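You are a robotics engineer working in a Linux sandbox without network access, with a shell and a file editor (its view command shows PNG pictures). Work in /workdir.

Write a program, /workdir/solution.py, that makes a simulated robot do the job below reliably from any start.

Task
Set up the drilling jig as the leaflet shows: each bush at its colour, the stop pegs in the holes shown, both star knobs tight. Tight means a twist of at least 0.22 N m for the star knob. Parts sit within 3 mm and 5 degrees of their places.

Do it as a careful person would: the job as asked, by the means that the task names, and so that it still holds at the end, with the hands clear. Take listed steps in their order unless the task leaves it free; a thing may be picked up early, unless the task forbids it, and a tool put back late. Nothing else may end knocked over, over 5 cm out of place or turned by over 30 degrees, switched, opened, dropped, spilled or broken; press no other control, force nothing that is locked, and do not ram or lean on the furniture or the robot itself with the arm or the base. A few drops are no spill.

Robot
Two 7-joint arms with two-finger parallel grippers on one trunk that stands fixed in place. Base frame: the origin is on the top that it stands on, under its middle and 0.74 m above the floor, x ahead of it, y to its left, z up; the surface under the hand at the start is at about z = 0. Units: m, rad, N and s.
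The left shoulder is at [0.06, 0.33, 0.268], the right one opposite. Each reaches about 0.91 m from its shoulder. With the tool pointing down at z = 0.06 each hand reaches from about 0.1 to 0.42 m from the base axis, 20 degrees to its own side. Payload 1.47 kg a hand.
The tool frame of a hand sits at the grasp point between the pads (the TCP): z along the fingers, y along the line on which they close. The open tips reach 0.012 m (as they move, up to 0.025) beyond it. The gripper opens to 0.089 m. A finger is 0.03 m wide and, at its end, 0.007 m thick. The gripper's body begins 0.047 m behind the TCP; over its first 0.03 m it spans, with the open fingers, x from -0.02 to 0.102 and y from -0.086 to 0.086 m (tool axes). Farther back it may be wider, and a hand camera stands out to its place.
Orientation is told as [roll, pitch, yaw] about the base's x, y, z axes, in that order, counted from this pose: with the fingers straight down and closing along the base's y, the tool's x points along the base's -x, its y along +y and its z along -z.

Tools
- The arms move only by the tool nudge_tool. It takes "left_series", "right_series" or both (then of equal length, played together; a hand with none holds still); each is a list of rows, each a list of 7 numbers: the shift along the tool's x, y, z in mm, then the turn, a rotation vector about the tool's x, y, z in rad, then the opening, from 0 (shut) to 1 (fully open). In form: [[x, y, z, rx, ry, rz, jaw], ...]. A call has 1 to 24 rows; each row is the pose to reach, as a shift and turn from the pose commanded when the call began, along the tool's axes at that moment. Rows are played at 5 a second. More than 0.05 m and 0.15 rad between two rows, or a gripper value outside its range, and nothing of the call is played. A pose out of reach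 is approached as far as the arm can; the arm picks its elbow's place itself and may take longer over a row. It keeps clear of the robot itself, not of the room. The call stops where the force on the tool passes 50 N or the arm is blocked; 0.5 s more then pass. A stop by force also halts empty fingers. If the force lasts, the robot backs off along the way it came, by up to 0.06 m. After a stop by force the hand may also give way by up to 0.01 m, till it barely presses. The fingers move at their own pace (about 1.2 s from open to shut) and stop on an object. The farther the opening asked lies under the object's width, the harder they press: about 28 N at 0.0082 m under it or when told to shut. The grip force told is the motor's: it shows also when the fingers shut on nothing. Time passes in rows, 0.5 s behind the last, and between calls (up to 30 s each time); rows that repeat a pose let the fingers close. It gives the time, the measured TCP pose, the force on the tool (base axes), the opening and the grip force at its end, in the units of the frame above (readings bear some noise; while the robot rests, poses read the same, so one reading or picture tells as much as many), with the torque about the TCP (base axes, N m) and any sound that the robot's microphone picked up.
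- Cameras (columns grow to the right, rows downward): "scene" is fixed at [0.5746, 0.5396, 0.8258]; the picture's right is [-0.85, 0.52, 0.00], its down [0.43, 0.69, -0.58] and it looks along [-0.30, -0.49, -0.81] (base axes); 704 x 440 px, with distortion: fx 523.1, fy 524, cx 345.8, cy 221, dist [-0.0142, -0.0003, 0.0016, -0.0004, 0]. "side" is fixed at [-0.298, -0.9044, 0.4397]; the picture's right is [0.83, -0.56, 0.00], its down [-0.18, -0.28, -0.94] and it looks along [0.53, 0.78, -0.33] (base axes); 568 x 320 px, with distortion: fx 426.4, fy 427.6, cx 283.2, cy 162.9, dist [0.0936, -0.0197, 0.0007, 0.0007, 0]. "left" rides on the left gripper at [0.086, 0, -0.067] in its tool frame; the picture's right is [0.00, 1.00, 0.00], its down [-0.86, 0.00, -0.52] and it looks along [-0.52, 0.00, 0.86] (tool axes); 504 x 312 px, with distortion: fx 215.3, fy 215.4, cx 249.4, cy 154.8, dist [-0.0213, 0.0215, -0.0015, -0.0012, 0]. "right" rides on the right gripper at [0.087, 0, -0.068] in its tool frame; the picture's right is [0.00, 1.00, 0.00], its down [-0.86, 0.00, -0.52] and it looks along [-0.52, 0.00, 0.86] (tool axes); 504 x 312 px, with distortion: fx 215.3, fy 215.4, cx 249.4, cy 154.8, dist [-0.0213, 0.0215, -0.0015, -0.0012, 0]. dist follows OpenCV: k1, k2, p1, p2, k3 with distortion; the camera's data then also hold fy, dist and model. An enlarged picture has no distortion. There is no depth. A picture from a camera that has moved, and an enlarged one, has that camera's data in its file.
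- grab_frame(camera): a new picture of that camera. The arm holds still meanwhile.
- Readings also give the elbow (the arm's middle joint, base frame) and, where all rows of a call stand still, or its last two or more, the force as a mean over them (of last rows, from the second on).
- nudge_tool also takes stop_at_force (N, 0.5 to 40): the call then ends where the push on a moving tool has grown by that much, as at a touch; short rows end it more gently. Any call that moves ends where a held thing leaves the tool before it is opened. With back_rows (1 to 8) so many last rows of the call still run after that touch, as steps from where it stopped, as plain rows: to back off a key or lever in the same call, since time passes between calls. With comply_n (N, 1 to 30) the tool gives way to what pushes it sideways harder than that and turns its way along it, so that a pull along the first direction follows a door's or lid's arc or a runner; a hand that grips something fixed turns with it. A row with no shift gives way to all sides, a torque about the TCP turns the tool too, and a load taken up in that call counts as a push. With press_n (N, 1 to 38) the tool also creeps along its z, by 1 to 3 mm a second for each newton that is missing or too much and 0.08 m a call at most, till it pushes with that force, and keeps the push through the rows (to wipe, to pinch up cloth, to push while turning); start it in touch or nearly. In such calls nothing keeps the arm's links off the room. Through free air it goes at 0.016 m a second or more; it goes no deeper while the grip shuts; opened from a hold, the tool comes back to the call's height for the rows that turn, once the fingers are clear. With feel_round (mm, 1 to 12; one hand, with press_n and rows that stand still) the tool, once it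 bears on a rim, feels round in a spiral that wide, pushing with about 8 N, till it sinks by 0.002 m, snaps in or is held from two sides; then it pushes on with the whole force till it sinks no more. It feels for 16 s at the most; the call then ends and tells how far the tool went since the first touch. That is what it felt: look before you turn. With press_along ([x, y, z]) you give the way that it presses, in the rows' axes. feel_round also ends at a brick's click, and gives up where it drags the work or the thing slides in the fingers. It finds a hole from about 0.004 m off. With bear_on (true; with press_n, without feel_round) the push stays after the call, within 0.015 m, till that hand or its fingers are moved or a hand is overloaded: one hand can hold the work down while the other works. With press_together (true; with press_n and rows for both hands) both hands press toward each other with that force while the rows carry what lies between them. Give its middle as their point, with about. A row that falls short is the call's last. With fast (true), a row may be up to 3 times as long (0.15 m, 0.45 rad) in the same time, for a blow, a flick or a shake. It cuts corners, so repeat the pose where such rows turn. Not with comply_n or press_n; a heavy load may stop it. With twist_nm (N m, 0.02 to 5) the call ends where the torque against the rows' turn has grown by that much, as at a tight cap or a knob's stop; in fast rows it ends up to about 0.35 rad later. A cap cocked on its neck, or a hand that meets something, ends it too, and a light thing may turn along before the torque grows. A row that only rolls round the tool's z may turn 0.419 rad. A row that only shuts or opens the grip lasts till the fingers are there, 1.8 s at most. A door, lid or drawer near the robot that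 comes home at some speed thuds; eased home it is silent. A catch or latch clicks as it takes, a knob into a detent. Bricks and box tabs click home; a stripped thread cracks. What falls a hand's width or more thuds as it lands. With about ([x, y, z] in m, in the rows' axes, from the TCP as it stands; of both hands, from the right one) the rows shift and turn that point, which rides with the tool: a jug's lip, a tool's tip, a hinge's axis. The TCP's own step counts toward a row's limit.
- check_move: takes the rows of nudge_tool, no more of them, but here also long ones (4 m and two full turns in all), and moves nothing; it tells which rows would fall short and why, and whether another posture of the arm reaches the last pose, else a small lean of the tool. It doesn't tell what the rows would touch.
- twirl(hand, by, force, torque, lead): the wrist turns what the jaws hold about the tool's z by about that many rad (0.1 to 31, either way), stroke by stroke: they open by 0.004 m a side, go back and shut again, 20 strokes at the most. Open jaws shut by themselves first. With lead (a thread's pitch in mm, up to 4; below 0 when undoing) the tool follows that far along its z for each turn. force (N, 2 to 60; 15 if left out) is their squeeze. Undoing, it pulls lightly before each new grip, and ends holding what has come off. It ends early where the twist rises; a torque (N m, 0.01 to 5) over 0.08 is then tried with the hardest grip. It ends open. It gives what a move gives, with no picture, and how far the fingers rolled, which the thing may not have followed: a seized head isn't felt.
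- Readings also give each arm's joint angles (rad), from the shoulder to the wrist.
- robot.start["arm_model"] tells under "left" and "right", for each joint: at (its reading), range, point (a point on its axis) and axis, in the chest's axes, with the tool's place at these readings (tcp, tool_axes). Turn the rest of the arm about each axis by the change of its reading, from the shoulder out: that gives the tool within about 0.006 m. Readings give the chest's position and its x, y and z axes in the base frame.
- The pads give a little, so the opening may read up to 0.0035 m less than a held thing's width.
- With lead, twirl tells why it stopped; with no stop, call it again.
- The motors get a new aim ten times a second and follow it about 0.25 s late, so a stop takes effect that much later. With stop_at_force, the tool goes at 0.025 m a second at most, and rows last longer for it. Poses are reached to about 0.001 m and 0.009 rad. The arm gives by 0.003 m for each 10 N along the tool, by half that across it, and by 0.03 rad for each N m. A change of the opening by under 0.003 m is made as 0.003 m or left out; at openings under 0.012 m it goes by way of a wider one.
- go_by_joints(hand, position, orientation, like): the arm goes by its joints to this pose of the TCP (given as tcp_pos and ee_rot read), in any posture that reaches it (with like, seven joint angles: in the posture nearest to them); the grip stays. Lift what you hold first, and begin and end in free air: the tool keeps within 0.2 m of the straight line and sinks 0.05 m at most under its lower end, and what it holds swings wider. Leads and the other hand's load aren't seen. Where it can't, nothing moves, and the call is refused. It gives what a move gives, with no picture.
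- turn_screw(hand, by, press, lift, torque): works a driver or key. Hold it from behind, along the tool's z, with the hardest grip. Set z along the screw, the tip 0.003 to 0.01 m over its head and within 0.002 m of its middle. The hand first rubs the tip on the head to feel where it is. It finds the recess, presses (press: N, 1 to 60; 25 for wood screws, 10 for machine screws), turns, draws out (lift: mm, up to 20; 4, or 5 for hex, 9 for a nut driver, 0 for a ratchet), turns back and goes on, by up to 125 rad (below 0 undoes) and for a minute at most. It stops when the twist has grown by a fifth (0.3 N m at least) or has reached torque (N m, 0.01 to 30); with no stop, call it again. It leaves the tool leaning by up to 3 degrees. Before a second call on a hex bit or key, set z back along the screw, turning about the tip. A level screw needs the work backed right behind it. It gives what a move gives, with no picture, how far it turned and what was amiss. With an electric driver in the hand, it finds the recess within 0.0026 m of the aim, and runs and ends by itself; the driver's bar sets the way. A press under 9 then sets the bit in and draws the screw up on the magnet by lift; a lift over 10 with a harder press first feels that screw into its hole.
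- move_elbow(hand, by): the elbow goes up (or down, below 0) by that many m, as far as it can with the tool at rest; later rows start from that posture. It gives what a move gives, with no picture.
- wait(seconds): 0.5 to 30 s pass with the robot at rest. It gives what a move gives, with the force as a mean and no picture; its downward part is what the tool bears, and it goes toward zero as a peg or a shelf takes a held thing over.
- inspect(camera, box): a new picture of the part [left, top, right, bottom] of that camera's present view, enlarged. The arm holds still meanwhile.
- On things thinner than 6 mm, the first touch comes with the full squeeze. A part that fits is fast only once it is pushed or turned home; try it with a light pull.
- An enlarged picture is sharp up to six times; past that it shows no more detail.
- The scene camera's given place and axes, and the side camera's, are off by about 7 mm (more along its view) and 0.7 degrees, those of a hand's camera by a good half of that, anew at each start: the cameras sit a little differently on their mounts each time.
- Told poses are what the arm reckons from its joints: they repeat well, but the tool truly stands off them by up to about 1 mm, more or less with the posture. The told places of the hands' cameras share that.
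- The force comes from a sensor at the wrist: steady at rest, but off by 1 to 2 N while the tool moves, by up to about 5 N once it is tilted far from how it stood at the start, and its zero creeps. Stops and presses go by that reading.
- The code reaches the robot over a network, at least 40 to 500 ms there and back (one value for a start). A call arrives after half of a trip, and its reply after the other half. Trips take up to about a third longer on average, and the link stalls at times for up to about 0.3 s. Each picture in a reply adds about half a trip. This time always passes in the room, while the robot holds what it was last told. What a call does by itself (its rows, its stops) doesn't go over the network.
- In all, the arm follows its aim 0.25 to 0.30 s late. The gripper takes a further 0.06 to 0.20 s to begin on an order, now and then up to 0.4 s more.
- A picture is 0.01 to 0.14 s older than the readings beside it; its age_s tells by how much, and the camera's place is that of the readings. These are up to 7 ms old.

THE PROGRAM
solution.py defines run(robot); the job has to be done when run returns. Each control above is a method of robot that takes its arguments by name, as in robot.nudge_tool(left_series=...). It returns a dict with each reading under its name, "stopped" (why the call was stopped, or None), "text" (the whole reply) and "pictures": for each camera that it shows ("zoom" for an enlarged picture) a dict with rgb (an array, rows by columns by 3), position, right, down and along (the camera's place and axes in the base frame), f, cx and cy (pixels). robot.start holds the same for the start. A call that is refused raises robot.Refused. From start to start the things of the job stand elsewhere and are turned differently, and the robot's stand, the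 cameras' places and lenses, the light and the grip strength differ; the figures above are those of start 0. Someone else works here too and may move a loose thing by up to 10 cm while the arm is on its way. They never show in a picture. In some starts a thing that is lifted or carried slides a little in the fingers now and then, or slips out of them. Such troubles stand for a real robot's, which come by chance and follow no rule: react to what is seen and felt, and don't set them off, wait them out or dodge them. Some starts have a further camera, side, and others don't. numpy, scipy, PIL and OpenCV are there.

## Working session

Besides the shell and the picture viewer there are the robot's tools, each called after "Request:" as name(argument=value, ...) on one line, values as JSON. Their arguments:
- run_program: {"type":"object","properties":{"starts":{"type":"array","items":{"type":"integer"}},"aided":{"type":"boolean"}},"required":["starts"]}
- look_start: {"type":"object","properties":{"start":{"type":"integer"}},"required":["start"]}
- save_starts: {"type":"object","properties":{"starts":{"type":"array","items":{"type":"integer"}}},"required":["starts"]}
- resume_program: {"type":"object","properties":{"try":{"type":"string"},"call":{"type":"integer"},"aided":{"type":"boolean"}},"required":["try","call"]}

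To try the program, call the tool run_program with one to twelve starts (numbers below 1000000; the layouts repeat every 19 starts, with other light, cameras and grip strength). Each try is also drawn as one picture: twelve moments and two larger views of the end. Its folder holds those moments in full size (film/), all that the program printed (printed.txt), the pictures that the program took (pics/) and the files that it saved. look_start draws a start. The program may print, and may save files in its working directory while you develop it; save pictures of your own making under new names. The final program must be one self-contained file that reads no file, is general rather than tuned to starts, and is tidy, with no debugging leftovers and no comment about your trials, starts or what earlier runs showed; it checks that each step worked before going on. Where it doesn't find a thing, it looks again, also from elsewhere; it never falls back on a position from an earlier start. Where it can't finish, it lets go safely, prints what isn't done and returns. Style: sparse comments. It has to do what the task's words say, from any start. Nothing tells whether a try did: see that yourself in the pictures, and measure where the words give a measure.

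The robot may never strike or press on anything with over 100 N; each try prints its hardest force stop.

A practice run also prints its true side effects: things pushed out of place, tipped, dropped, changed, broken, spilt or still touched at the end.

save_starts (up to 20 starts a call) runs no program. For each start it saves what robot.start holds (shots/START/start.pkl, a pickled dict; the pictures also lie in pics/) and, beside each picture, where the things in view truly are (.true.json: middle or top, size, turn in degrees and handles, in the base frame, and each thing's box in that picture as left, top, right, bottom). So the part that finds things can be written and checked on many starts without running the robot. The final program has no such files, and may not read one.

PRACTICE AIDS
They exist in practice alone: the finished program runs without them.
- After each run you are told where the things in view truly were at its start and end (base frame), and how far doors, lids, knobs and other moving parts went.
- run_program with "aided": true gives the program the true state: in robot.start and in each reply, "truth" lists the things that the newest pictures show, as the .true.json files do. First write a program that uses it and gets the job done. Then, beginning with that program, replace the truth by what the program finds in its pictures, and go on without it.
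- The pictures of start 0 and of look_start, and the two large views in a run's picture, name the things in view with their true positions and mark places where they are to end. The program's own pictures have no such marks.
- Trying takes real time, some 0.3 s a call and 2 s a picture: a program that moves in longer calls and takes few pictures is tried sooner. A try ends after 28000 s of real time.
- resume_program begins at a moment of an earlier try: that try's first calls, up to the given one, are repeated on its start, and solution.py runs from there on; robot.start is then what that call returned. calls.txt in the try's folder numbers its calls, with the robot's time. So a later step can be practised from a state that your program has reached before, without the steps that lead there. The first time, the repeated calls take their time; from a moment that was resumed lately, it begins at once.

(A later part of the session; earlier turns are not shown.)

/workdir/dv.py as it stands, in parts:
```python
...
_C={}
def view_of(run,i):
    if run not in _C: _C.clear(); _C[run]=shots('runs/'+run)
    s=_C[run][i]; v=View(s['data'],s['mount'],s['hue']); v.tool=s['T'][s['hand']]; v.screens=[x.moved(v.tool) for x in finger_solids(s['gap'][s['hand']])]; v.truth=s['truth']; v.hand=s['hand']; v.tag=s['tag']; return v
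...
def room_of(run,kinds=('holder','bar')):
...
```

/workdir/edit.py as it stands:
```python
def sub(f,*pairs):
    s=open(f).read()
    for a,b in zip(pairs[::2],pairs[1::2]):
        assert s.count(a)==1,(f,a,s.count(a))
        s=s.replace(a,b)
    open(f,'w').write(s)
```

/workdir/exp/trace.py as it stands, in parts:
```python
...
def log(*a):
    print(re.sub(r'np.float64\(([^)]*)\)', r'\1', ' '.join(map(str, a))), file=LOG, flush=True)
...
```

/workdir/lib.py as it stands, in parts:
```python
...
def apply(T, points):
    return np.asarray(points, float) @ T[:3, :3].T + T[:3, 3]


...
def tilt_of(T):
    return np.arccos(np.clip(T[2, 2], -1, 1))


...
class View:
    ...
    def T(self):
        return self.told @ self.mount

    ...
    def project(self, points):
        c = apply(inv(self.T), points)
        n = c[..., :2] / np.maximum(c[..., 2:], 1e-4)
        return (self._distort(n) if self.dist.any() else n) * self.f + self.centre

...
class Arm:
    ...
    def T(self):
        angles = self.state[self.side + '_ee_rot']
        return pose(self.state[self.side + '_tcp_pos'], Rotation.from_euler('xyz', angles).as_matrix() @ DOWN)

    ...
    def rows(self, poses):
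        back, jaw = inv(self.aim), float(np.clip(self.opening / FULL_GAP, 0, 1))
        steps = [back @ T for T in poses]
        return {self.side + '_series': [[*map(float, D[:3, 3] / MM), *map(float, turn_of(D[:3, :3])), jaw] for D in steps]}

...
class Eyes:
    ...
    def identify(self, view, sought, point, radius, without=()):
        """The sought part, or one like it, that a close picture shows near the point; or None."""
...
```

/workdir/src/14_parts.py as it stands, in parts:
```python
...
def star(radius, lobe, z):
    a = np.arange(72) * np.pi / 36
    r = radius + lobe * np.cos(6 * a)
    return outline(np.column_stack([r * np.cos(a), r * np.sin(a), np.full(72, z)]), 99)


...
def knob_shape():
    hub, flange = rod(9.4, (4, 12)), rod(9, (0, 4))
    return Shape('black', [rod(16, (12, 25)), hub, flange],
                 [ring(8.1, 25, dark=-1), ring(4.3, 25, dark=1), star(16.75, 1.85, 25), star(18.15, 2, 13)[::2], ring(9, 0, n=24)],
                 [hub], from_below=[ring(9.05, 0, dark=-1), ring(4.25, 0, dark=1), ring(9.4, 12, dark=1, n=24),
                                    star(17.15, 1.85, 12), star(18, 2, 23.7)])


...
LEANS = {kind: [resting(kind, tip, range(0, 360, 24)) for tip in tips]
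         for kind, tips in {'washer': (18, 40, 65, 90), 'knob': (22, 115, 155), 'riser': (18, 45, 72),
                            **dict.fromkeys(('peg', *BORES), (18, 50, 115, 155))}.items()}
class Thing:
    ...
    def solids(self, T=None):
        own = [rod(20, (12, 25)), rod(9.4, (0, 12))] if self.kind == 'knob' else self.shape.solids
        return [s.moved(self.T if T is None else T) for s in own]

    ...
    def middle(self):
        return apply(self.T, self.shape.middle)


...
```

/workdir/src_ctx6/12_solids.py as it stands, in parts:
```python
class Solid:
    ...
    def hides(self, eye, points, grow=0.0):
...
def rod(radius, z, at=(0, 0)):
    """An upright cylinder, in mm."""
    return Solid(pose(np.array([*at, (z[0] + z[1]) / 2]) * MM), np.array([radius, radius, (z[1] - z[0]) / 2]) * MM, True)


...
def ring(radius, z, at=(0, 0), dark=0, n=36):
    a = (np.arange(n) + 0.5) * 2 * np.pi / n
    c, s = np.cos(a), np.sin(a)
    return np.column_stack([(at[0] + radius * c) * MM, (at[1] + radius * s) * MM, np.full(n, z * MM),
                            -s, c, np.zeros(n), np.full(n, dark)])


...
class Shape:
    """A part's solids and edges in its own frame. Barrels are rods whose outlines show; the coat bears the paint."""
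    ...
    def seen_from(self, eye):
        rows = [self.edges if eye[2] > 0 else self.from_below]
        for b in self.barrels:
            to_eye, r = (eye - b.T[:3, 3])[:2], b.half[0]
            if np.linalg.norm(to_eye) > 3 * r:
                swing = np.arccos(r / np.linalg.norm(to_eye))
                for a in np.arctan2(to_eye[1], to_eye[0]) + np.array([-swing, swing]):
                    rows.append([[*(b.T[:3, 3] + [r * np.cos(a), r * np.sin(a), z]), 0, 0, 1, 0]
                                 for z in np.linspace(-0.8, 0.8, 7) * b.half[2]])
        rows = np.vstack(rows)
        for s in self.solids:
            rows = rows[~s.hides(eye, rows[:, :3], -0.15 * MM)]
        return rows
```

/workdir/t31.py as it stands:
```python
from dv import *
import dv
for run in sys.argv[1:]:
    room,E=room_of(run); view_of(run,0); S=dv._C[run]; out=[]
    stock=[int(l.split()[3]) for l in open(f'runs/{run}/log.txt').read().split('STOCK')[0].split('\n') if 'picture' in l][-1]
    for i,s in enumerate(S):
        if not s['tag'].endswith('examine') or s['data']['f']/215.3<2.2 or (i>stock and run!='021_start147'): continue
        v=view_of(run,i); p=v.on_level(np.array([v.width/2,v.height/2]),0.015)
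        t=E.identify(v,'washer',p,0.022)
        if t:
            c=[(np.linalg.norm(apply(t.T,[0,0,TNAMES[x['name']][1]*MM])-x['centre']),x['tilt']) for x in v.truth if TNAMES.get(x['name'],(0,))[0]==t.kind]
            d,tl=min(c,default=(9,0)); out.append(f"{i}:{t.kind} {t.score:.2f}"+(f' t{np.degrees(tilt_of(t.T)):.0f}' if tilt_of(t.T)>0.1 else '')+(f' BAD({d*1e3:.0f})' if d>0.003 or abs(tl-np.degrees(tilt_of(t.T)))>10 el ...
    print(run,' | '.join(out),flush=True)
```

View /workdir/tmp/a.png

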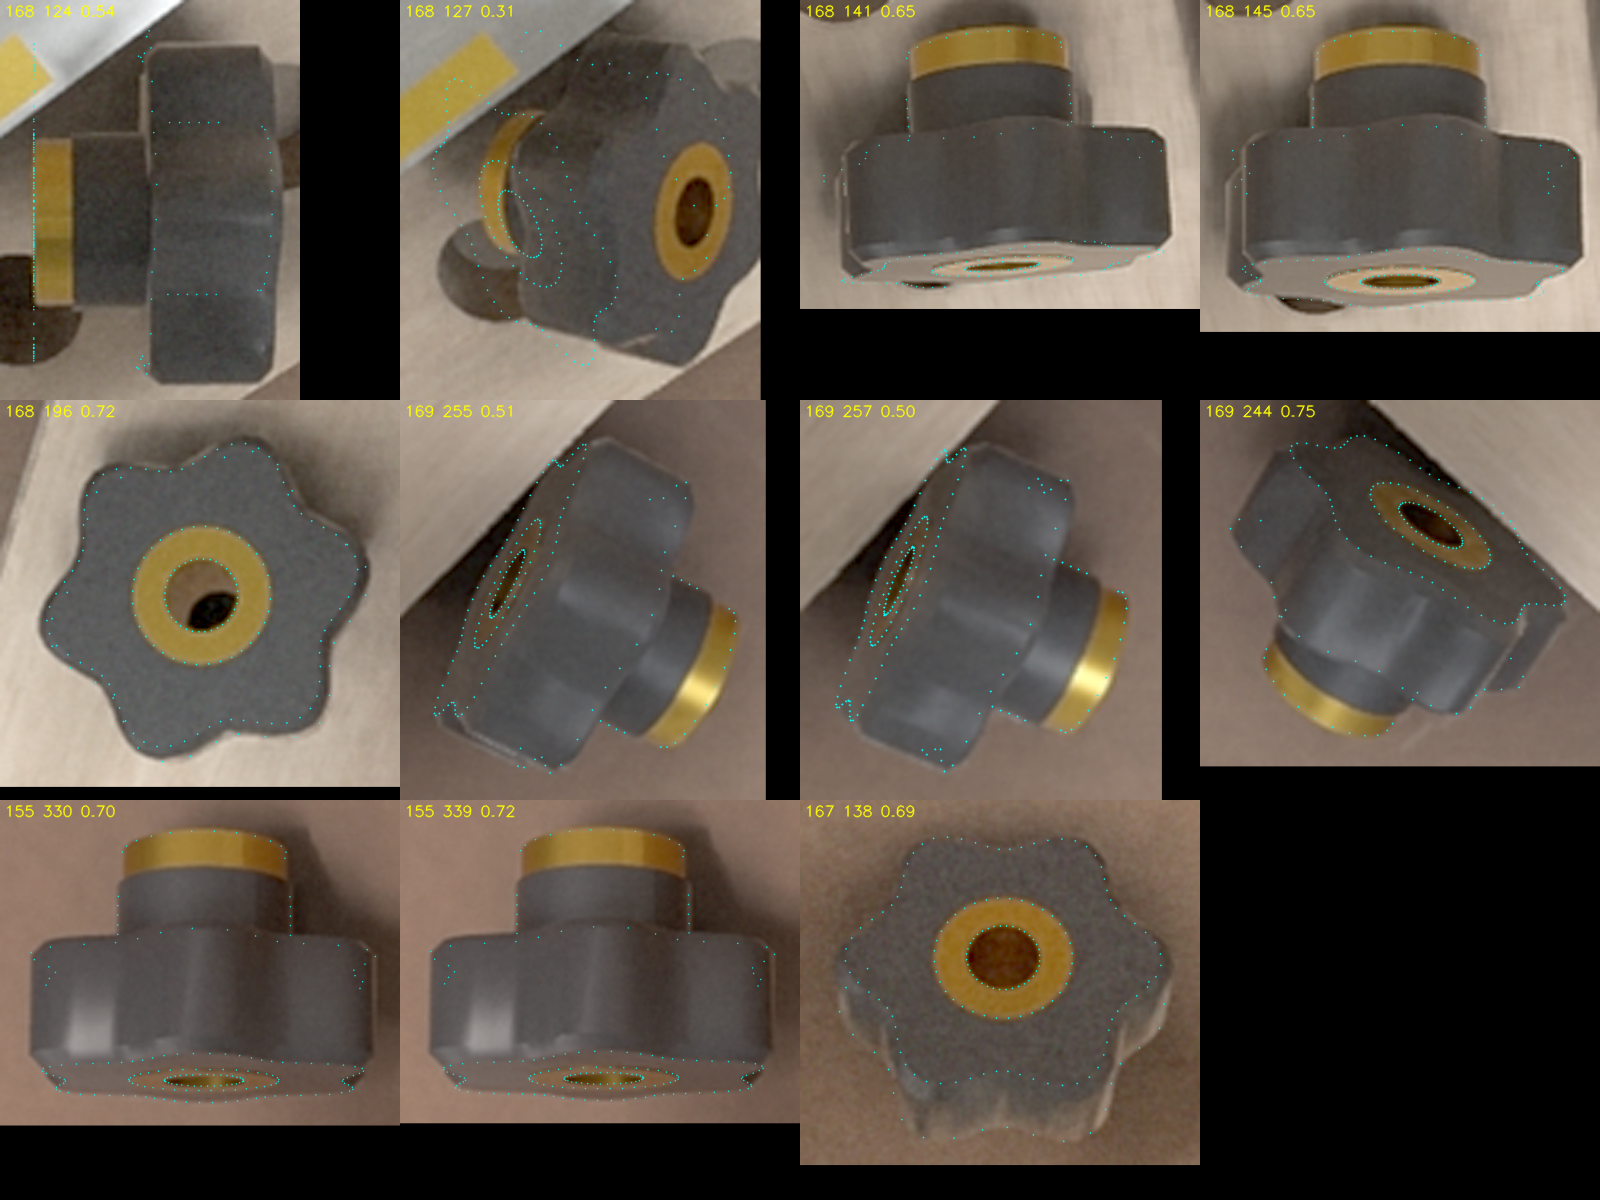

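```bash
cd /workdir && cat > t39.py <<'E'
# knob scores on all close pictures with a knob near the middle
from dv import *
import dv,time
res=[]
for run in sys.argv[1:]:
    room,E=room_of(run,('holder',)); view_of(run,0); S=dv._C[run]
    stock=[int(l.split()[3]) for l in open(f'runs/{run}/log.txt').read().split('STOCK')[0].split('\n') if 'picture' in l][-1]
    out=[]
    for i,s in enumerate(S):
        if not s['tag'].endswith(('examine','look_again')): continue
        v=view_of(run,i); E.after_fall=i>stock
        for x in v.truth or []:
            c=np.array(x['centre'])
            if x['name']!='star knob' or np.linalg.norm(v.project(c)-[v.width/2,v.height/2])>70 or c[2]>.06 or v.f[0]<215*1.8: continue
            t0=time.time(); t=E.identify(v,'knob',c+[.004,-.003,0],0.022)
            d=t and np.linalg.norm(apply(t.T,[0,0,.0125])-c)*1e3
            bad=not t or t.kind!='knob' or d>3 or abs(np.degrees(tilt_of(t.T))-x['tilt'])>8
            out.append(f"{i}/{x['tilt']}:"+(f"{t.score:.2f}" if t else '-')+('!' if bad else ''))
    print(run[-3:],' '.join(out),flush=True)
E
A="022_start155 022_start167 022_start168 021_start133"; B="022_start169 021_start147 021_start139 021_start140 022_start163"
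(python3 t39.py $A > tmp/o1.txt 2>&1 & python3 t39.py $B > tmp/o2.txt 2>&1; wait; cat tmp/o1.txt tmp/o2.txt)
cat > ed.py <<'E'
from edit import sub
sub('src/14_parts.py',
'''    return Shape('black', [rod(16, (12, 25)), hub, flange],
                 [ring(8.1, 25, dark=-1), ring(4.3, 25, dark=1), star(16.75, 1.85, 25), star(18.15, 2, 13)[::2], ring(9, 0, n=24)],
                 [hub], from_below=[ring(9.05, 0, dark=-1), ring(4.25, 0, dark=1), ring(9.4, 12, dark=1, n=24),
                                    star(17.15, 1.85, 12), star(18, 2, 23.7)])
''',
'''    lobes = [rod(4.8, (13.2, 23.7), (15.2 * np.cos(a), 15.2 * np.sin(a))) for a in np.arange(6) * np.pi / 3]
    return Shape('black', [rod(16, (12, 25)), hub, flange] + lobes,
                 [ring(8.1, 25, dark=-1), ring(4.3, 25, dark=1), star(16.75, 1.85, 25), star(18.15, 2, 13), ring(9, 0), ring(9.4, 4)],
                 [hub] + lobes, from_below=[ring(9.05, 0), ring(4.25, 0, dark=1), ring(9.4, 4), ring(9.4, 12, dark=1, n=24),
                                            star(17.15, 1.85, 12), star(18, 2, 23.7)])
''')
sub('src/12_solids.py', "self.edges if eye[2] > 0 else", "self.edges if eye[2] > self.middle[2] else")
E
python3 ed.py && ./mk exp/trace.py && (python3 t39.py $A > tmp/o1.txt 2>&1 & python3 t39.py $B > tmp/o2.txt 2>&1; wait; cat tmp/o1.txt tmp/o2.txt); python3 t38.py
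```

```text
155 37/0:0.89 38/0:0.89 248/0:0.87 272/0:0.88 309/0:0.68 312/55:0.67 313/55:0.75 314/55:0.79 317/0:0.68 321/0:0.89 328/55:0.74 329/55:0.73 330/55:0.61 333/55:0.62 336/55:0.62 339/55:0.63 342/55:0.61 345/55:0.62 348/55:0.61 351/55:0.62
167 39/0:0.86 40/0:0.76 127/0:0.70 130/0:0.78 131/0:0.83 137/54:0.72 138/54:0.63 139/54:0.67 142/0:0.87
168 37/0:0.84 38/0:0.77 117/0:0.75 122/90:0.55 123/90:0.56 124/90:0.51! 127/54:0.51! 128/54:-! 132/54:0.48 133/54:0.57 135/54:0.58 136/54:0.42! 138/54:-! 139/54:0.57 140/54:0.51 141/54:-! 143/54:0.53 144/54:0.59 145/54:-! 151/0:0.75 196/34:0.62! 197/34:0.57!
133 38/0:0.85 39/0:0.84 80/0:0.81 83/0:0.75 88/0:0.73
169 46/0:0.82 47/0:0.87 191/0:0.78 192/0:0.89 194/0:0.88 195/0:0.77 240/0:0.80 243/90:0.67 244/90:0.67 246/90:0.64 255/90:-! 257/90:-! 269/90:0.74 270/90:0.56! 271/90:0.66 279/0:0.78 282/54:0.71 283/54:0.74 284/54:0.59 287/0:0.78
147 39/0:0.73 40/0:0.90 85/0:0.84 88/180:0.72 89/180:0.78 90/180:0.69 93/180:0.70 94/180:0.66 103/180:0.78 104/180:0.68 105/180:0.69 119/180:0.73 122/180:0.72 123/180:0.66 132/180:0.70 134/180:0.72 137/0:0.78 143/180:0.71 144/180:0.77 145/180:0.68 147/180:0.57 148/180:0.66 157/180:0.74 158/180:0.78 163/180:0.71 173/180:0.68 175/180:0.70 176/180:0.64 186/180:0.67 189/180:0.70 192/180:0.70 194/180:0.77 195/180:0.68 200/180:0.74 201/180:0.69 204/180:0.69 205/180:0.65 216/180:0.76 217/180:0.68 218/180:0.70 232/180:0.75 233/180:0.75 234/180:0.68 249/180:0.69 250/180:0.72 262/180:0.68 265/180:0.73 266/180:0.74 291/180:0.73 293/180:0.71 294/180:0.76 295/180:0.68 309/180:0.69 312/180:0.68 323/180:0.67 325/180:0.72 326/180:0.73 327/180:0.74
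139 37/0:0.80 43/0:0.84 88/0:0.81 89/0:0.75 94/0:0.83
140 40/0:0.90 41/0:0.90 80/0:0.79 86/0:0.90
163 40/0:0.86 41/0:0.91 99/0:0.79 103/0:0.86
2266 solution.py
155 37/0:0.87 38/0:0.84 248/0:0.83 272/0:0.88 309/0:0.65 312/55:0.64 313/55:0.75 314/55:0.74 317/0:0.66 321/0:0.83 328/55:0.70 329/55:0.68 330/55:0.58 333/55:0.59 336/55:0.58 339/55:0.60 342/55:0.58 345/55:0.59 348/55:0.58 351/55:0.59
167 39/0:0.85 40/0:0.73 127/0:0.66 130/0:0.78 131/0:0.78 137/54:0.70 138/54:0.63 139/54:0.62 142/0:0.81
168 37/0:0.81 38/0:0.75 117/0:0.73 122/90:0.64 123/90:0.62 124/90:0.57 127/54:0.49 128/54:-! 132/54:0.54 133/54:0.54 135/54:0.54 136/54:0.52 138/54:0.46 139/54:0.55 140/54:0.46 141/54:0.44 143/54:0.52 144/54:0.52 145/54:0.44! 151/0:0.71 196/34:0.55! 197/34:0.53!
133 38/0:0.83 39/0:0.80 80/0:0.78 83/0:0.73 88/0:0.72
169 46/0:0.76 47/0:0.87 191/0:0.75 192/0:0.88 194/0:0.84 195/0:0.76 240/0:0.74 243/90:0.65 244/90:0.67 246/90:0.62 255/90:0.52 257/90:0.49 269/90:0.72 270/90:0.52 271/90:0.63 279/0:0.75 282/54:0.67 283/54:0.68 284/54:0.59 287/0:0.74
147 39/0:0.73 40/0:0.86 85/0:0.83 88/180:0.71 89/180:0.78 90/180:0.70 93/180:0.73 94/180:0.68 103/180:0.78 104/180:0.70 105/180:0.69 119/180:0.75 122/180:0.73 123/180:0.69 132/180:0.69 134/180:0.74 137/0:0.76 143/180:0.70 144/180:0.77 145/180:0.69 147/180:0.59 148/180:0.70 157/180:0.74 158/180:0.79 163/180:0.69 173/180:0.69 175/180:0.68 176/180:0.68 186/180:0.67 189/180:0.70 192/180:0.69 194/180:0.77 195/180:0.69 200/180:0.74 201/180:0.72 204/180:0.73 205/180:0.67 216/180:0.77 217/180:0.69 218/180:0.70 232/180:0.75 233/180:0.75 234/180:0.70 249/180:0.70 250/180:0.74 262/180:0.69 265/180:0.76 266/180:0.74 291/180:0.72 293/180:0.69 294/180:0.76 295/180:0.71 309/180:0.71 312/180:0.66 323/180:0.66 325/180:0.75 326/180:0.75 327/180:0.74
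139 37/0:0.75 43/0:0.83 88/0:0.78 89/0:0.72 94/0:0.77
140 40/0:0.87 41/0:0.86 80/0:0.74 86/0:0.87
163 40/0:0.83 41/0:0.88 99/0:0.76 103/0:0.83
022_start168 124 90 best 0.69 paint [0.91] roll 29 low 17.5 ident ('knob', 0.57, 91, 0.8684252629484012)
022_start168 127 54 best 0.33 paint [0.86] roll 32 low 17.2 ident ('knob', 0.49, 55, 1.8968726436057548)
022_start168 141 54 best 0.56 paint [0.65] roll 60 low 16.9 ident ('knob', 0.44, 58, 2.994971770857544)
022_start168 145 54 best 0.66 paint [0.57] roll 35 low 18.5 ident ('knob', 0.44, 63, 5.814173271011005)
022_start168 196 34 best 0.77 paint [0.95] roll 27 low 12.2 ident ('knob', 0.55, 0, 15.93639016734237)
022_start169 255 90 best 0.58 paint [0.85] roll 32 low -1.3 ident ('knob', 0.52, 90, 1.3805913168702246)
022_start169 257 90 best 0.57 paint [0.87] roll 28 low -1.4 ident ('knob', 0.49, 90, 1.6247266200081605)
022_start169 244 90 best 0.76 paint [0.82] roll 30 low -0.6 ident ('knob', 0.67, 90, 0.6529469691214578)
022_start155 330 55 best 0.69 paint [0.74] roll 31 low 1.0 ident ('knob', 0.58, 55, 1.3243888007227398)
022_start155 339 55 best 0.71 paint [0.72] roll 31 low 1.1 ident ('knob', 0.6, 55, 1.5123652762587554)
022_start167 138 54 best 0.68 paint [0.92] roll 30 low -0.3 ident ('knob', 0.63, 55, 0.5322664315323775)
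```

View /workdir/tmp/a.png

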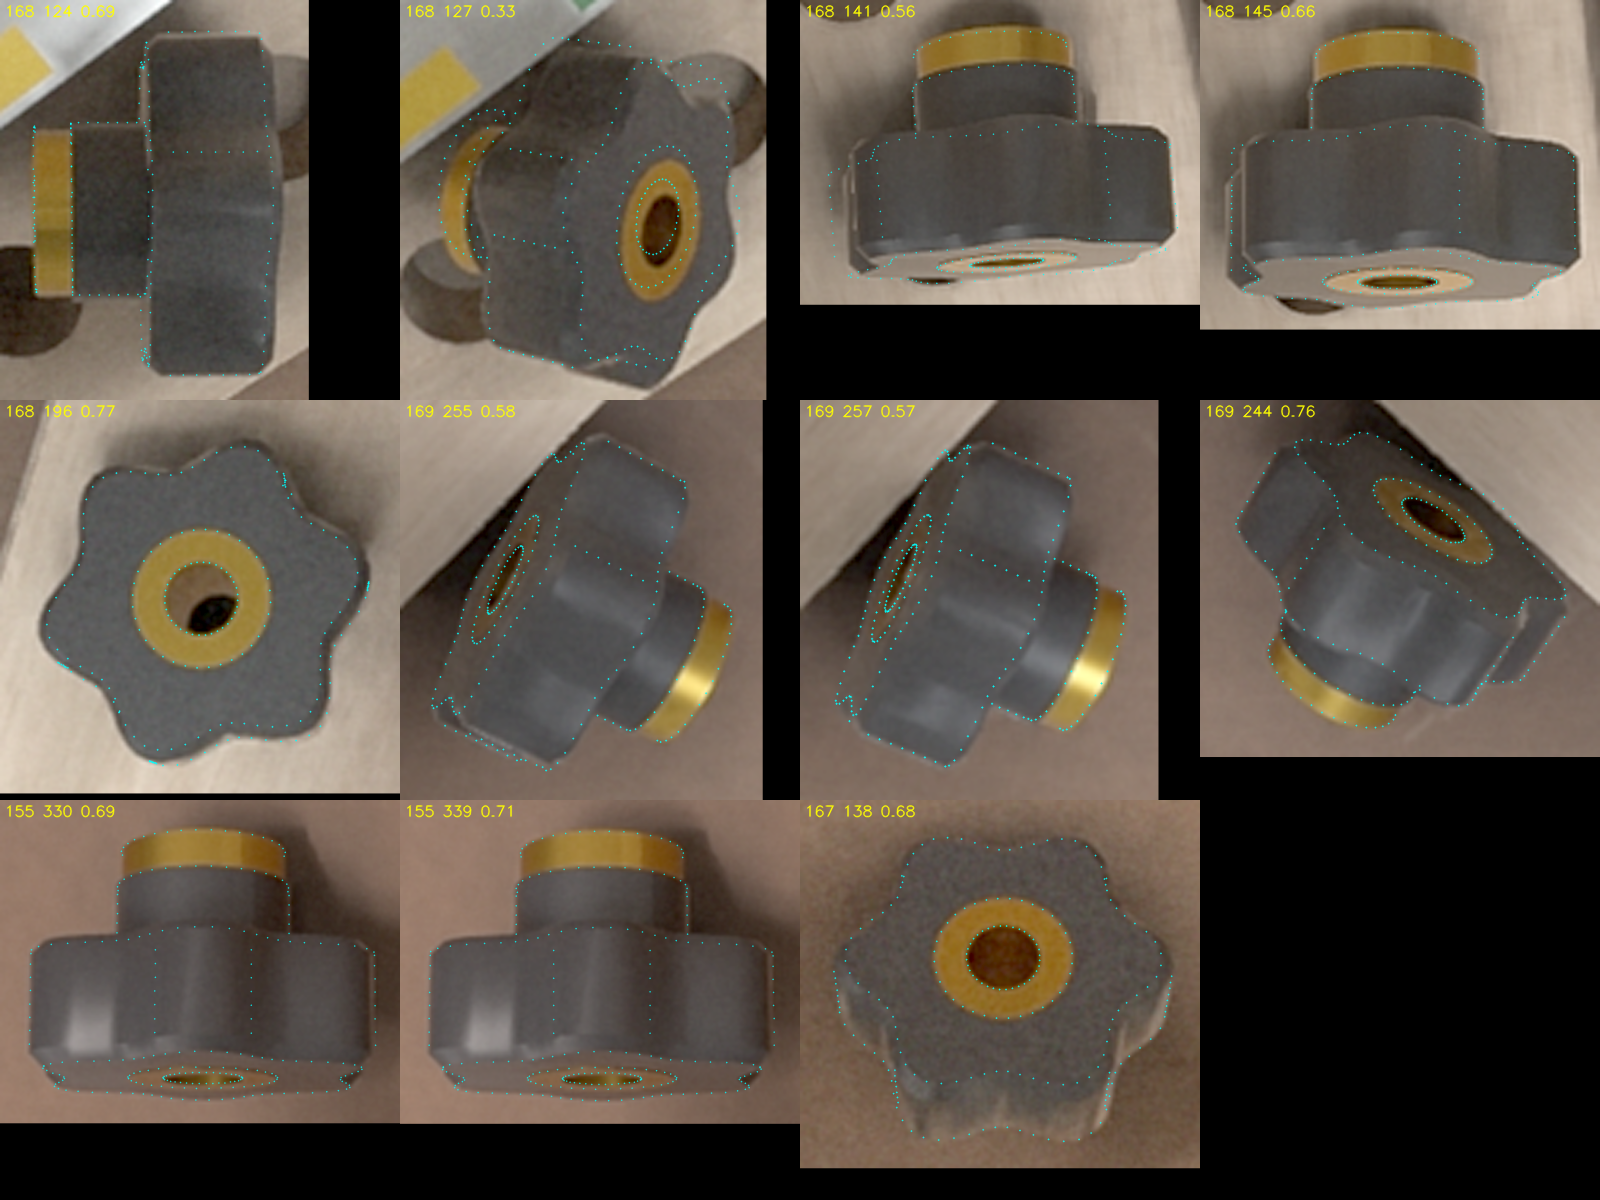

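```bash
cd /workdir && cat > ed.py <<'E'
from edit import sub
sub('src/14_parts.py', "star(18.15, 2, 13), ring(9, 0), ring(9.4, 4)]", "star(18.15, 2, 13)[::2], ring(9, 0), ring(9.4, 4)]",
"'knob': (22, 115, 155)", "'knob': (18, 35, 115, 155)")
sub('src/12_solids.py',
'''                    rows.append([[*(b.T[:3, 3] + [r * np.cos(a), r * np.sin(a), z]), 0, 0, 1, 0]
                                 for z in np.linspace(-0.8, 0.8, 7) * b.half[2]])
''',
'''                    line = np.array([[*(b.T[:3, 3] + [r * np.cos(a), r * np.sin(a), z]), 0, 0, 1, 0]
                                     for z in np.linspace(-0.8, 0.8, 7) * b.half[2]])
                    before_body = b.T[:2, 3].any() and self.solids[0].hides(eye, 2 * line[:, :3] - eye)[3]
                    rows += [line] * (not before_body)
''')
E
python3 ed.py && ./mk exp/trace.py && A="022_start155 022_start167 022_start168"; B="022_start169 021_start139 021_start140 022_start163 021_start133"
(python3 t39.py $A > tmp/o1.txt 2>&1 & python3 t39.py $B > tmp/o2.txt 2>&1; wait; cat tmp/o1.txt tmp/o2.txt)
```

```text
2268 solution.py
155 37/0:0.89 38/0:0.89 248/0:0.88 272/0:0.91 309/0:0.69 312/55:0.68 313/55:0.78 314/55:0.80 317/0:0.71 321/0:0.90 328/55:0.74 329/55:0.74 330/55:0.63 333/55:0.64 336/55:0.64 339/55:0.67 342/55:0.62 345/55:0.64 348/55:0.64 351/55:0.65
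167 39/0:0.87 40/0:0.78 127/0:0.70 130/0:0.79 131/0:0.83 137/54:0.73 138/54:0.63 139/54:0.68 142/0:0.87
168 37/0:0.86 38/0:0.79 117/0:0.78 122/90:0.66 123/90:0.63 124/90:0.59 127/54:0.62 128/54:0.50 132/54:0.58 133/54:0.57 135/54:0.59 136/54:0.58 138/54:0.57 139/54:0.58 140/54:0.63 141/54:0.51 143/54:0.54 144/54:0.57 145/54:-! 151/0:0.76 196/34:0.62 197/34:0.59
169 46/0:0.82 47/0:0.89 191/0:0.79 192/0:0.91 194/0:0.87 195/0:0.79 240/0:0.79 243/90:0.69 244/90:0.70 246/90:0.66 255/90:0.55 257/90:0.53 269/90:0.74 270/90:0.56 271/90:0.69 279/0:0.79 282/54:0.73 283/54:0.73 284/54:0.62 287/0:0.78
139 37/0:0.80 43/0:0.88 88/0:0.83 89/0:0.76 94/0:0.84
140 40/0:0.88 41/0:0.92 80/0:0.81 86/0:0.93
163 40/0:0.88 41/0:0.90 99/0:0.81 103/0:0.89
133 38/0:0.91 39/0:0.86 80/0:0.83 83/0:0.78 88/0:0.76
```

```bash
cd /workdir && (python3 t31.py 021_start133 021_start139 021_start141 > tmp/o1.txt 2>&1 & python3 t31.py 021_start136 021_start140 021_start150 > tmp/o2.txt 2>&1; wait; cat tmp/o1.txt tmp/o2.txt | cut -c1-400); python3 -m pyflakes solution.py 2>/dev/null | head
```

```text
021_start133 32:washer 0.93 | 33:washer 0.93 | 34:washer 0.94 | 38:knob 0.91 | 39:knob 0.86 | 41:yellow 0.89 | 44:peg 0.70 | 45:peg 0.73
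021_start139 32:washer 0.85 | 33:washer 0.85 | 37:knob 0.80 | 40:yellow 0.85 | 43:knob 0.88 | 44:peg 0.73 | 45:peg 0.73
021_start141 33:washer 0.91 | 34:washer 0.94 | 35:washer 0.97 | 39:knob 0.86 | 40:knob 0.86 | 43:yellow 0.83 | 46:peg 0.67 | 47:peg 0.83
021_start136 32:washer 0.90 | 33:washer 0.87 | 37:knob 0.89 | 38:knob 0.88 | 40:yellow 0.86 | 43:peg 0.90 | 44:peg 0.90
021_start140 33:washer 0.84 | 34:washer 0.84 | 35:washer 0.86 | 40:knob 0.88 | 41:knob 0.92 | 43:yellow 0.89 | 46:peg 0.78 | 47:peg 0.75
021_start150 32:washer 0.85 | 33:washer 0.84 | 37:knob 0.91 | 38:knob 0.71 | 40:yellow 0.84 | 43:peg 0.73 | 44:peg 0.80
```

Request:
run_program(starts=[188,184,171,172,176,180,189,179], aided=true)

```text
start 188: the program ran to its end; ended at 1347 s after 790 calls; force stops 0; side effects: none; picture: runs/024_start188/film.png
truly, at the start (base frame, m): pinned fence middle [0.484, -0.055, 0.009], turned 96.0 degrees; red drill bush middle [0.352, -0.15, 0.013], turned -176.0 degrees; yellow drill bush middle [0.242, 0.019, 0.013], turned 31.0 degrees; green drill bush middle [0.398, -0.175, 0.022], turned -90.0 degrees; blue drill bush middle [0.317, -0.01, 0.013], turned -159.0 degrees; guide bar middle [0.417, 0.405, 0.027], turned -64.0 degrees; riser block middle [0.462, 0.171, 0.015], turned 176.0 degrees; wide washer middle [0.194, 0.532, 0.023], turned -59.0 degrees; brass stop peg middle [0.246, -0.244, 0.016], turned -39.0 degrees; riser block middle [0.146, 0.16, 0.015], turned 131.0 degrees; wide washer middle [0.219, 0.491, 0.023], turned -59.0 degrees; brass stop peg middle [0.335, -0.249, 0.016], turned 129.0 degrees; star knob middle [0.145, 0.067, 0.013], turned 106.0 degrees; star knob middle [0.174, -0.161, 0.013], turned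 -15.0 degrees; bush holder middle [0.422, -0.155, 0.011], turned -90.0 degrees; leaflet middle [0.609, 0.101, 0.133], turned -91.0 degrees
truly, at the end (base frame, m): pinned fence middle [0.387, 0.15, 0.024], turned -90.0 degrees; red drill bush middle [0.365, 0.204, 0.062], turned 115.0 degrees; yellow drill bush middle [0.365, 0.168, 0.062], turned 16.0 degrees; green drill bush middle [0.365, 0.132, 0.062], turned -53.0 degrees; blue drill bush middle [0.365, 0.096, 0.062], turned -145.0 degrees; guide bar middle [0.365, 0.15, 0.055], turned -90.0 degrees; riser block middle [0.365, 0.25, 0.033], turned -180.0 degrees; wide washer middle [0.366, 0.05, 0.063], turned -159.0 degrees; brass stop peg middle [0.313, 0.23, 0.02], turned 54.0 degrees; riser block middle [0.365, 0.051, 0.033], turned -90.0 degrees; wide washer middle [0.365, 0.25, 0.063], turned -118.0 degrees; brass stop peg middle [0.313, 0.11, 0.02], turned -159.0 degrees; star knob middle [0.365, 0.25, 0.077], turned 173.0 degrees; star knob middle [0.365, 0.05, 0.077], turned -1.0 degrees
The jig is set up.

start 184: the program ran to its end; ended at 1584 s after 856 calls; force stops 0; side effects: none; picture: runs/024_start184/film.png
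truly, at the start (base frame, m): pinned fence middle [0.56, -0.102, 0.019], turned 119.0 degrees; red drill bush middle [0.413, -0.146, 0.022], turned -90.0 degrees; yellow drill bush middle [0.281, -0.062, 0.013], turned 176.0 degrees; green drill bush middle [0.413, -0.186, 0.022], turned -90.0 degrees; blue drill bush middle [0.27, -0.117, 0.013], turned 150.0 degrees; guide bar middle [0.385, 0.496, 0.027], turned -79.0 degrees; riser block middle [0.582, 0.48, 0.015], turned -155.0 degrees; wide washer middle [0.169, 0.431, 0.023], turned -72.0 degrees; brass stop peg middle [0.362, -0.237, 0.016], turned 61.0 degrees; riser block middle [0.456, 0.191, 0.015], turned -119.0 degrees; wide washer middle [0.184, 0.385, 0.023], turned -72.0 degrees; brass stop peg middle [0.341, -0.284, 0.016], turned 132.0 degrees; star knob middle [0.162, -0.196, 0.013], turned 87.0 degrees; leaflet middle [0.62, 0.206, 0.133], turned -87.0 degrees; bush holder middle [0.437, -0.166, 0.011], turned -90.0 degrees; bar rest middle [0.385, 0.496, 0.01], turned -79.0 degrees
truly, at the end (base frame, m): pinned fence middle [0.387, 0.15, 0.024], turned 90.0 degrees; red drill bush middle [0.365, 0.204, 0.062], turned -105.0 degrees; yellow drill bush middle [0.365, 0.168, 0.062], turned 153.0 degrees; green drill bush middle [0.365, 0.132, 0.062], turned -30.0 degrees; blue drill bush middle [0.365, 0.096, 0.062], turned 134.0 degrees; guide bar middle [0.365, 0.15, 0.055], turned -90.0 degrees; riser block middle [0.364, 0.05, 0.033], turned 0.0 degrees; wide washer middle [0.365, 0.051, 0.063], turned -174.0 degrees; brass stop peg middle [0.313, 0.23, 0.02], turned -113.0 degrees; riser block middle [0.365, 0.25, 0.033], turned 180.0 degrees; wide washer middle [0.365, 0.249,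 0.063], turned -127.0 degrees; brass stop peg middle [0.313, 0.11, 0.02], turned 101.0 degrees; star knob middle [0.365, 0.25, 0.077], turned -126.0 degrees; star knob middle [0.365, 0.05, 0.077], turned -25.0 degrees
Trying again: the fingers missed the riser block.
The jig is set up.

start 171: the program ran to its end; ended at 1414 s after 810 calls; force stops 1, the hardest at 50 N; side effects: none; picture: runs/024_start171/film.png
truly, at the start (base frame, m): pinned fence middle [0.355, -0.446, 0.019], turned 177.0 degrees; red drill bush middle [0.357, -0.27, 0.022], turned -88.0 degrees; yellow drill bush middle [0.416, -0.09, 0.013], turned -71.0 degrees; green drill bush middle [0.359, -0.31, 0.022], turned -88.0 degrees; blue drill bush middle [0.255, -0.223, 0.013], turned -108.0 degrees; guide bar middle [0.394, 0.267, 0.027], turned -100.0 degrees; riser block middle [0.079, 0.208, 0.015], turned -76.0 degrees; wide washer middle [0.187, 0.376, 0.023], turned -106.0 degrees; brass stop peg middle [0.203, -0.428, 0.016], turned 141.0 degrees; riser block middle [0.127, -0.021, 0.015], turned 115.0 degrees; brass stop peg middle [0.278, -0.365, 0.016], turned 126.0 degrees; star knob middle [0.103, -0.228, 0.013], turned -45.0 degrees; star knob middle [0.223, -0.308, 0.013], turned 132.0 degrees; leaflet middle [0.564, -0.032, 0.133], turned -93.0 degrees; bush holder middle [0.382, -0.289, 0.011], turned -88.0 degrees; bar rest middle [0.394, 0.267, 0.01], turned -100.0 degrees
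truly, at the end (base frame, m): pinned fence middle [0.337, 0.0, 0.024], turned -90.0 degrees; red drill bush middle [0.315, 0.054, 0.062], turned -74.0 degrees; yellow drill bush middle [0.315, 0.018, 0.062], turned -42.0 degrees; green drill bush middle [0.315, -0.018, 0.062], turned -12.0 degrees; blue drill bush middle [0.315, -0.054, 0.062], turned -63.0 degrees; guide bar middle [0.315, 0.0, 0.055], turned -90.0 degrees; riser block middle [0.315, -0.1, 0.033], turned -90.0 degrees; wide washer middle [0.315, -0.1, 0.063], turned -172.0 degrees; brass stop peg middle [0.263, -0.04, 0.02], turned -61.0 degrees; riser block middle [0.315, 0.1, 0.033], turned 0.0 degrees; wide washer middle [0.314, 0.1, 0.063], turned 171.0 degrees; brass stop peg middle [0.263, 0.08, 0.02], turned 151.0 degrees; star knob middle [0.315, 0.1, 0.077], turned -72.0 degrees; star knob middle [0.315, -0.1, 0.077], turned 31.0 degrees
Trying again: the fingers missed the riser block.
The jig is set up.

start 172: the program ran to its end; ended at 1596 s after 844 calls; force stops 0; side effects: none; picture: runs/024_start172/film.png
truly, at the start (base frame, m): pinned fence middle [0.361, -0.116, 0.009], turned 104.0 degrees; red drill bush middle [0.216, -0.32, 0.013], turned -106.0 degrees; yellow drill bush middle [0.209, -0.175, 0.013], turned 61.0 degrees; green drill bush middle [0.393, -0.382, 0.01], turned 76.0 degrees; blue drill bush middle [0.24, -0.226, 0.013], turned -179.0 degrees; guide bar middle [0.298, 0.298, 0.027], turned -91.0 degrees; riser block middle [0.16, 0.258, 0.015], turned 119.0 degrees; wide washer middle [0.215, 0.392, 0.023], turned -84.0 degrees; brass stop peg middle [0.2, -0.492, 0.016], turned -174.0 degrees; riser block middle [0.112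, 0.012, 0.015], turned 78.0 degrees; wide washer middle [0.22, 0.344, 0.023], turned -84.0 degrees; brass stop peg middle [0.227, -0.448, 0.016], turned -68.0 degrees; star knob middle [0.104, -0.116, 0.013], turned 169.0 degrees; star knob middle [0.117, -0.404, 0.013], turned 89.0 degrees; leaflet middle [0.519, -0.024, 0.133], turned -88.0 degrees; bush holder middle [0.322, -0.305, 0.011], turned -90.0 degrees
truly, at the end (base frame, m): pinned fence middle [0.288, -0.001, 0.037], turned -90.0 degrees; red drill bush middle [0.265, 0.054, 0.062], turned -166.0 degrees; yellow drill bush middle [0.265, 0.018, 0.062], turned 76.0 degrees; green drill bush middle [0.265, -0.018, 0.062], turned 75.0 degrees; blue drill bush middle [0.265, -0.054, 0.062], turned -89.0 degrees; guide bar middle [0.265, 0.0, 0.055], turned -90.0 degrees; riser block middle [0.265, -0.101, 0.033], turned 90.0 degrees; wide washer middle [0.265, -0.1, 0.063], turned -173.0 degrees; brass stop peg middle [0.213, -0.04, 0.02], turned 0.0 degrees; riser block middle [0.265, 0.1, 0.033], turned 0.0 degrees; wide washer middle [0.265, 0.1, 0.063], turned 6.0 degrees; brass stop peg middle [0.213, 0.08, 0.02], turned 125.0 degrees; star knob middle [0.265, 0.1, 0.077], turned 177.0 degrees; star knob middle [0.265, -0.1, 0.077], turned 170.0 degrees
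The jig is set up.

start 176: the program ran to its end; ended at 1424 s after 749 calls; force stops 0; side effects: none; picture: runs/024_start176/film.png
truly, at the start (base frame, m): pinned fence middle [0.531, -0.34, 0.023], turned 138.0 degrees; red drill bush middle [0.418, -0.341, 0.022], turned -93.0 degrees; yellow drill bush middle [0.471, -0.116, 0.013], turned -155.0 degrees; green drill bush middle [0.271, -0.306, 0.013], turned 146.0 degrees; blue drill bush middle [0.42, -0.301, 0.022], turned -93.0 degrees; guide bar middle [0.423, 0.217, 0.027], turned -117.0 degrees; riser block middle [0.227, -0.233, 0.015], turned -157.0 degrees; brass stop peg middle [0.309, -0.375, 0.016], turned 15.0 degrees; brass stop peg middle [0.4, -0.566, 0.016], turned 14.0 degrees; star knob middle [0.169, -0.108, 0.013], turned -50.0 degrees; star knob middle [0.273, -0.437, 0.013], turned 53.0 degrees; leaflet middle [0.629, -0.045, 0.133], turned -90.0 degrees; bush holder middle [0.441, -0.363, 0.011], turned -93.0 degrees; bar rest middle [0.423, 0.217, 0.01], turned -117.0 degrees; washer holder middle [0.291, 0.203, 0.013], turned -96.0 degrees
truly, at the end (base frame, m): pinned fence middle [0.387, -0.05, 0.024], turned -90.0 degrees; red drill bush middle [0.365, 0.004, 0.062], turned -62.0 degrees; yellow drill bush middle [0.365, -0.032, 0.062], turned -124.0 degrees; green drill bush middle [0.365, -0.068, 0.062], turned -139.0 degrees; blue drill bush middle [0.365, -0.104, 0.062], turned -3.0 degrees; guide bar middle [0.365, -0.05, 0.055], turned -90.0 degrees; riser block middle [0.365, -0.15, 0.033], turned -90.0 degrees; wide washer middle [0.365, -0.15, 0.063], turned -113.0 degrees; brass stop peg middle [0.313, 0.03, 0.02], turned 60.0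 degrees; riser block middle [0.365, 0.051, 0.033], turned 179.0 degrees; wide washer middle [0.365, 0.05, 0.063], turned -79.0 degrees; brass stop peg middle [0.313, -0.09, 0.02], turned 31.0 degrees; star knob middle [0.365, 0.05, 0.077], turned -64.0 degrees; star knob middle [0.365, -0.15, 0.077], turned 114.0 degrees
The jig is set up.

start 180: the program ran to its end; ended at 1547 s after 872 calls; force stops 0; side effects: none; picture: runs/024_start180/film.png
truly, at the start (base frame, m): pinned fence middle [0.35, -0.205, 0.028], turned -90.0 degrees; red drill bush middle [0.298, -0.185, 0.022], turned -90.0 degrees; yellow drill bush middle [0.35, -0.011, 0.013], turned 166.0 degrees; green drill bush middle [0.493, -0.222, 0.013], turned -99.0 degrees; blue drill bush middle [0.476, -0.15, 0.013], turned -48.0 degrees; guide bar middle [0.29, 0.363, 0.027], turned -80.0 degrees; riser block middle [0.109, 0.074, 0.015], turned 4.0 degrees; wide washer middle [0.155, 0.368, 0.023], turned -73.0 degrees; brass stop peg middle [0.159, -0.29, 0.016], turned -94.0 degrees; riser block middle [0.135, 0.247, 0.015], turned -36.0 degrees; wide washer middle [0.169, 0.322, 0.023], turned -73.0 degrees; brass stop peg middle [0.24, -0.198, 0.016], turned 117.0 degrees; star knob middle [0.219, -0.121, 0.013], turned 94.0 degrees; star knob middle [0.158, -0.244, 0.013], turned 180.0 degrees; leaflet middle [0.486, 0.131, 0.133], turned -89.0 degrees; bush holder middle [0.322, -0.205, 0.011], turned -90.0 degrees
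truly, at the end (base frame, m): pinned fence middle [0.287, 0.1, 0.024], turned -90.0 degrees; red drill bush middle [0.265, 0.155, 0.062], turned -45.0 degrees; yellow drill bush middle [0.265, 0.118, 0.062], turned -90.0 degrees; green drill bush middle [0.265, 0.083, 0.062], turned -34.0 degrees; blue drill bush middle [0.265, 0.046, 0.062], turned -120.0 degrees; guide bar middle [0.265, 0.1, 0.055], turned -90.0 degrees; riser block middle [0.265, 0.2, 0.033], turned -90.0 degrees; wide washer middle [0.265, 0.0, 0.063], turned 178.0 degrees; brass stop peg middle [0.213, 0.06, 0.02], turned 19.0 degrees; riser block middle [0.265, 0.0, 0.033], turned 0.0 degrees; wide washer middle [0.265, 0.2, 0.063], turned -143.0 degrees; brass stop peg middle [0.213, 0.18, 0.02], turned -94.0 degrees; star knob middle [0.265, 0.2, 0.077], turned 106.0 degrees; star knob middle [0.265, 0.0, 0.077], turned -128.0 degrees
Trying again: the fingers missed the blue bush.
The jig is set up.

start 189: the program ran to its end; ended at 1899 s after 998 calls; force stops 0; side effects: none; picture: runs/024_start189/film.png
truly, at the start (base frame, m): pinned fence middle [0.526, -0.328, 0.019], turned 133.0 degrees; red drill bush middle [0.325, -0.287, 0.022], turned -95.0 degrees; yellow drill bush middle [0.416, -0.125, 0.013], turned 169.0 degrees; green drill bush middle [0.322, -0.327, 0.022], turned -95.0 degrees; blue drill bush middle [0.454, -0.21, 0.013], turned -24.0 degrees; guide bar middle [0.389, 0.299, 0.027], turned -97.0 degrees; riser block middle [0.074, 0.206, 0.015], turned -10.0 degrees; wide washer middle [0.288, 0.263, 0.023], turned -100.0 degrees; brass stop peg middle [0.319, -0.367, 0.024], turned -95.0 degrees; riser block middle [0.152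, 0.025, 0.015], turned -58.0 degrees; wide washer middle [0.28, 0.216, 0.023], turned -100.0 degrees; brass stop peg middle [0.315, -0.407, 0.024], turned -95.0 degrees; star knob middle [0.153, -0.062, 0.013], turned 149.0 degrees; star knob middle [0.193, -0.235, 0.013], turned -63.0 degrees; leaflet middle [0.569, 0.0, 0.133], turned -90.0 degrees; bush holder middle [0.348, -0.309, 0.011], turned -95.0 degrees
truly, at the end (base frame, m): pinned fence middle [0.337, 0.0, 0.024], turned -90.0 degrees; red drill bush middle [0.316, 0.055, 0.062], turned -62.0 degrees; yellow drill bush middle [0.315, 0.019, 0.062], turned -160.0 degrees; green drill bush middle [0.315, -0.017, 0.062], turned -64.0 degrees; blue drill bush middle [0.315, -0.054, 0.062], turned -52.0 degrees; guide bar middle [0.315, 0.0, 0.055], turned -90.0 degrees; riser block middle [0.315, -0.1, 0.033], turned 0.0 degrees; wide washer middle [0.315, -0.1, 0.063], turned -128.0 degrees; brass stop peg middle [0.263, 0.08, 0.02], turned 145.0 degrees; riser block middle [0.315, 0.1, 0.033], turned -90.0 degrees; wide washer middle [0.315, 0.1, 0.063], turned -128.0 degrees; brass stop peg middle [0.263, -0.04, 0.02], turned -89.0 degrees; star knob middle [0.315, 0.1, 0.077], turned -174.0 degrees; star knob middle [0.315, -0.1, 0.077], turned 178.0 degrees
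Trying again: the fingers missed the star knob.
The jig is set up.

start 179: the program ran to its end; ended at 1744 s after 964 calls; force stops 0; side effects: none; picture: runs/024_start179/film.png
truly, at the start (base frame, m): pinned fence middle [0.505, -0.14, 0.019], turned 172.0 degrees; red drill bush middle [0.305, -0.171, 0.01], turned -136.0 degrees; yellow drill bush middle [0.195, 0.034, 0.013], turned 101.0 degrees; green drill bush middle [0.305, -0.26, 0.013], turned 39.0 degrees; blue drill bush middle [0.291, -0.114, 0.013], turned -97.0 degrees; guide bar middle [0.345, 0.387, 0.027], turned -86.0 degrees; riser block middle [0.142, 0.219, 0.015], turned -16.0 degrees; wide washer middle [0.163, 0.442, 0.023], turned -91.0 degrees; brass stop peg middle [0.233, -0.315, 0.016], turned 27.0 degrees; riser block middle [0.211, 0.282, 0.015], turned 67.0 degrees; wide washer middle [0.161, 0.394, 0.023], turned -91.0 degrees; brass stop peg middle [0.432, -0.41, 0.016], turned 145.0 degrees; star knob middle [0.204, -0.115, 0.013], turned -80.0 degrees; star knob middle [0.151, -0.216, 0.013], turned 152.0 degrees; bush holder middle [0.379, -0.197, 0.011], turned -89.0 degrees; leaflet middle [0.548, 0.163, 0.133], turned -82.0 degrees
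truly, at the end (base frame, m): pinned fence middle [0.337, 0.1, 0.024], turned -90.0 degrees; red drill bush middle [0.315, 0.154, 0.062], turned 105.0 degrees; yellow drill bush middle [0.315, 0.117, 0.062], turned 101.0 degrees; green drill bush middle [0.315, 0.082, 0.062], turned 117.0 degrees; blue drill bush middle [0.315, 0.046, 0.062], turned 115.0 degrees; guide bar middle [0.315, 0.1, 0.055], turned -90.0 degrees; riser block middle [0.315, 0.0, 0.033], turned -90.0 degrees; wide washer middle [0.316, 0.0, 0.063], turned -166.0 degrees; brass stop peg middle [0.263, 0.18, 0.02], turned 42.0 degrees; riser block middle [0.315, 0.2, 0.033], turned 0.0 degrees; wide washer middle [0.315, 0.2, 0.063], turned -131.0 degrees; brass stop peg middle [0.263, 0.06, 0.02], turned -105.0 degrees; star knob middle [0.315, 0.2, 0.077], turned -13.0 degrees; star knob middle [0.315, 0.0, 0.077], turned 59.0 degrees
Trying again: the fingers met something on their way to the riser block.
Trying again: the right arm was stopped on its way: stopped (right hand): the held thing left the tool; the commanded pose is now the measured one.
The jig is set up.
```

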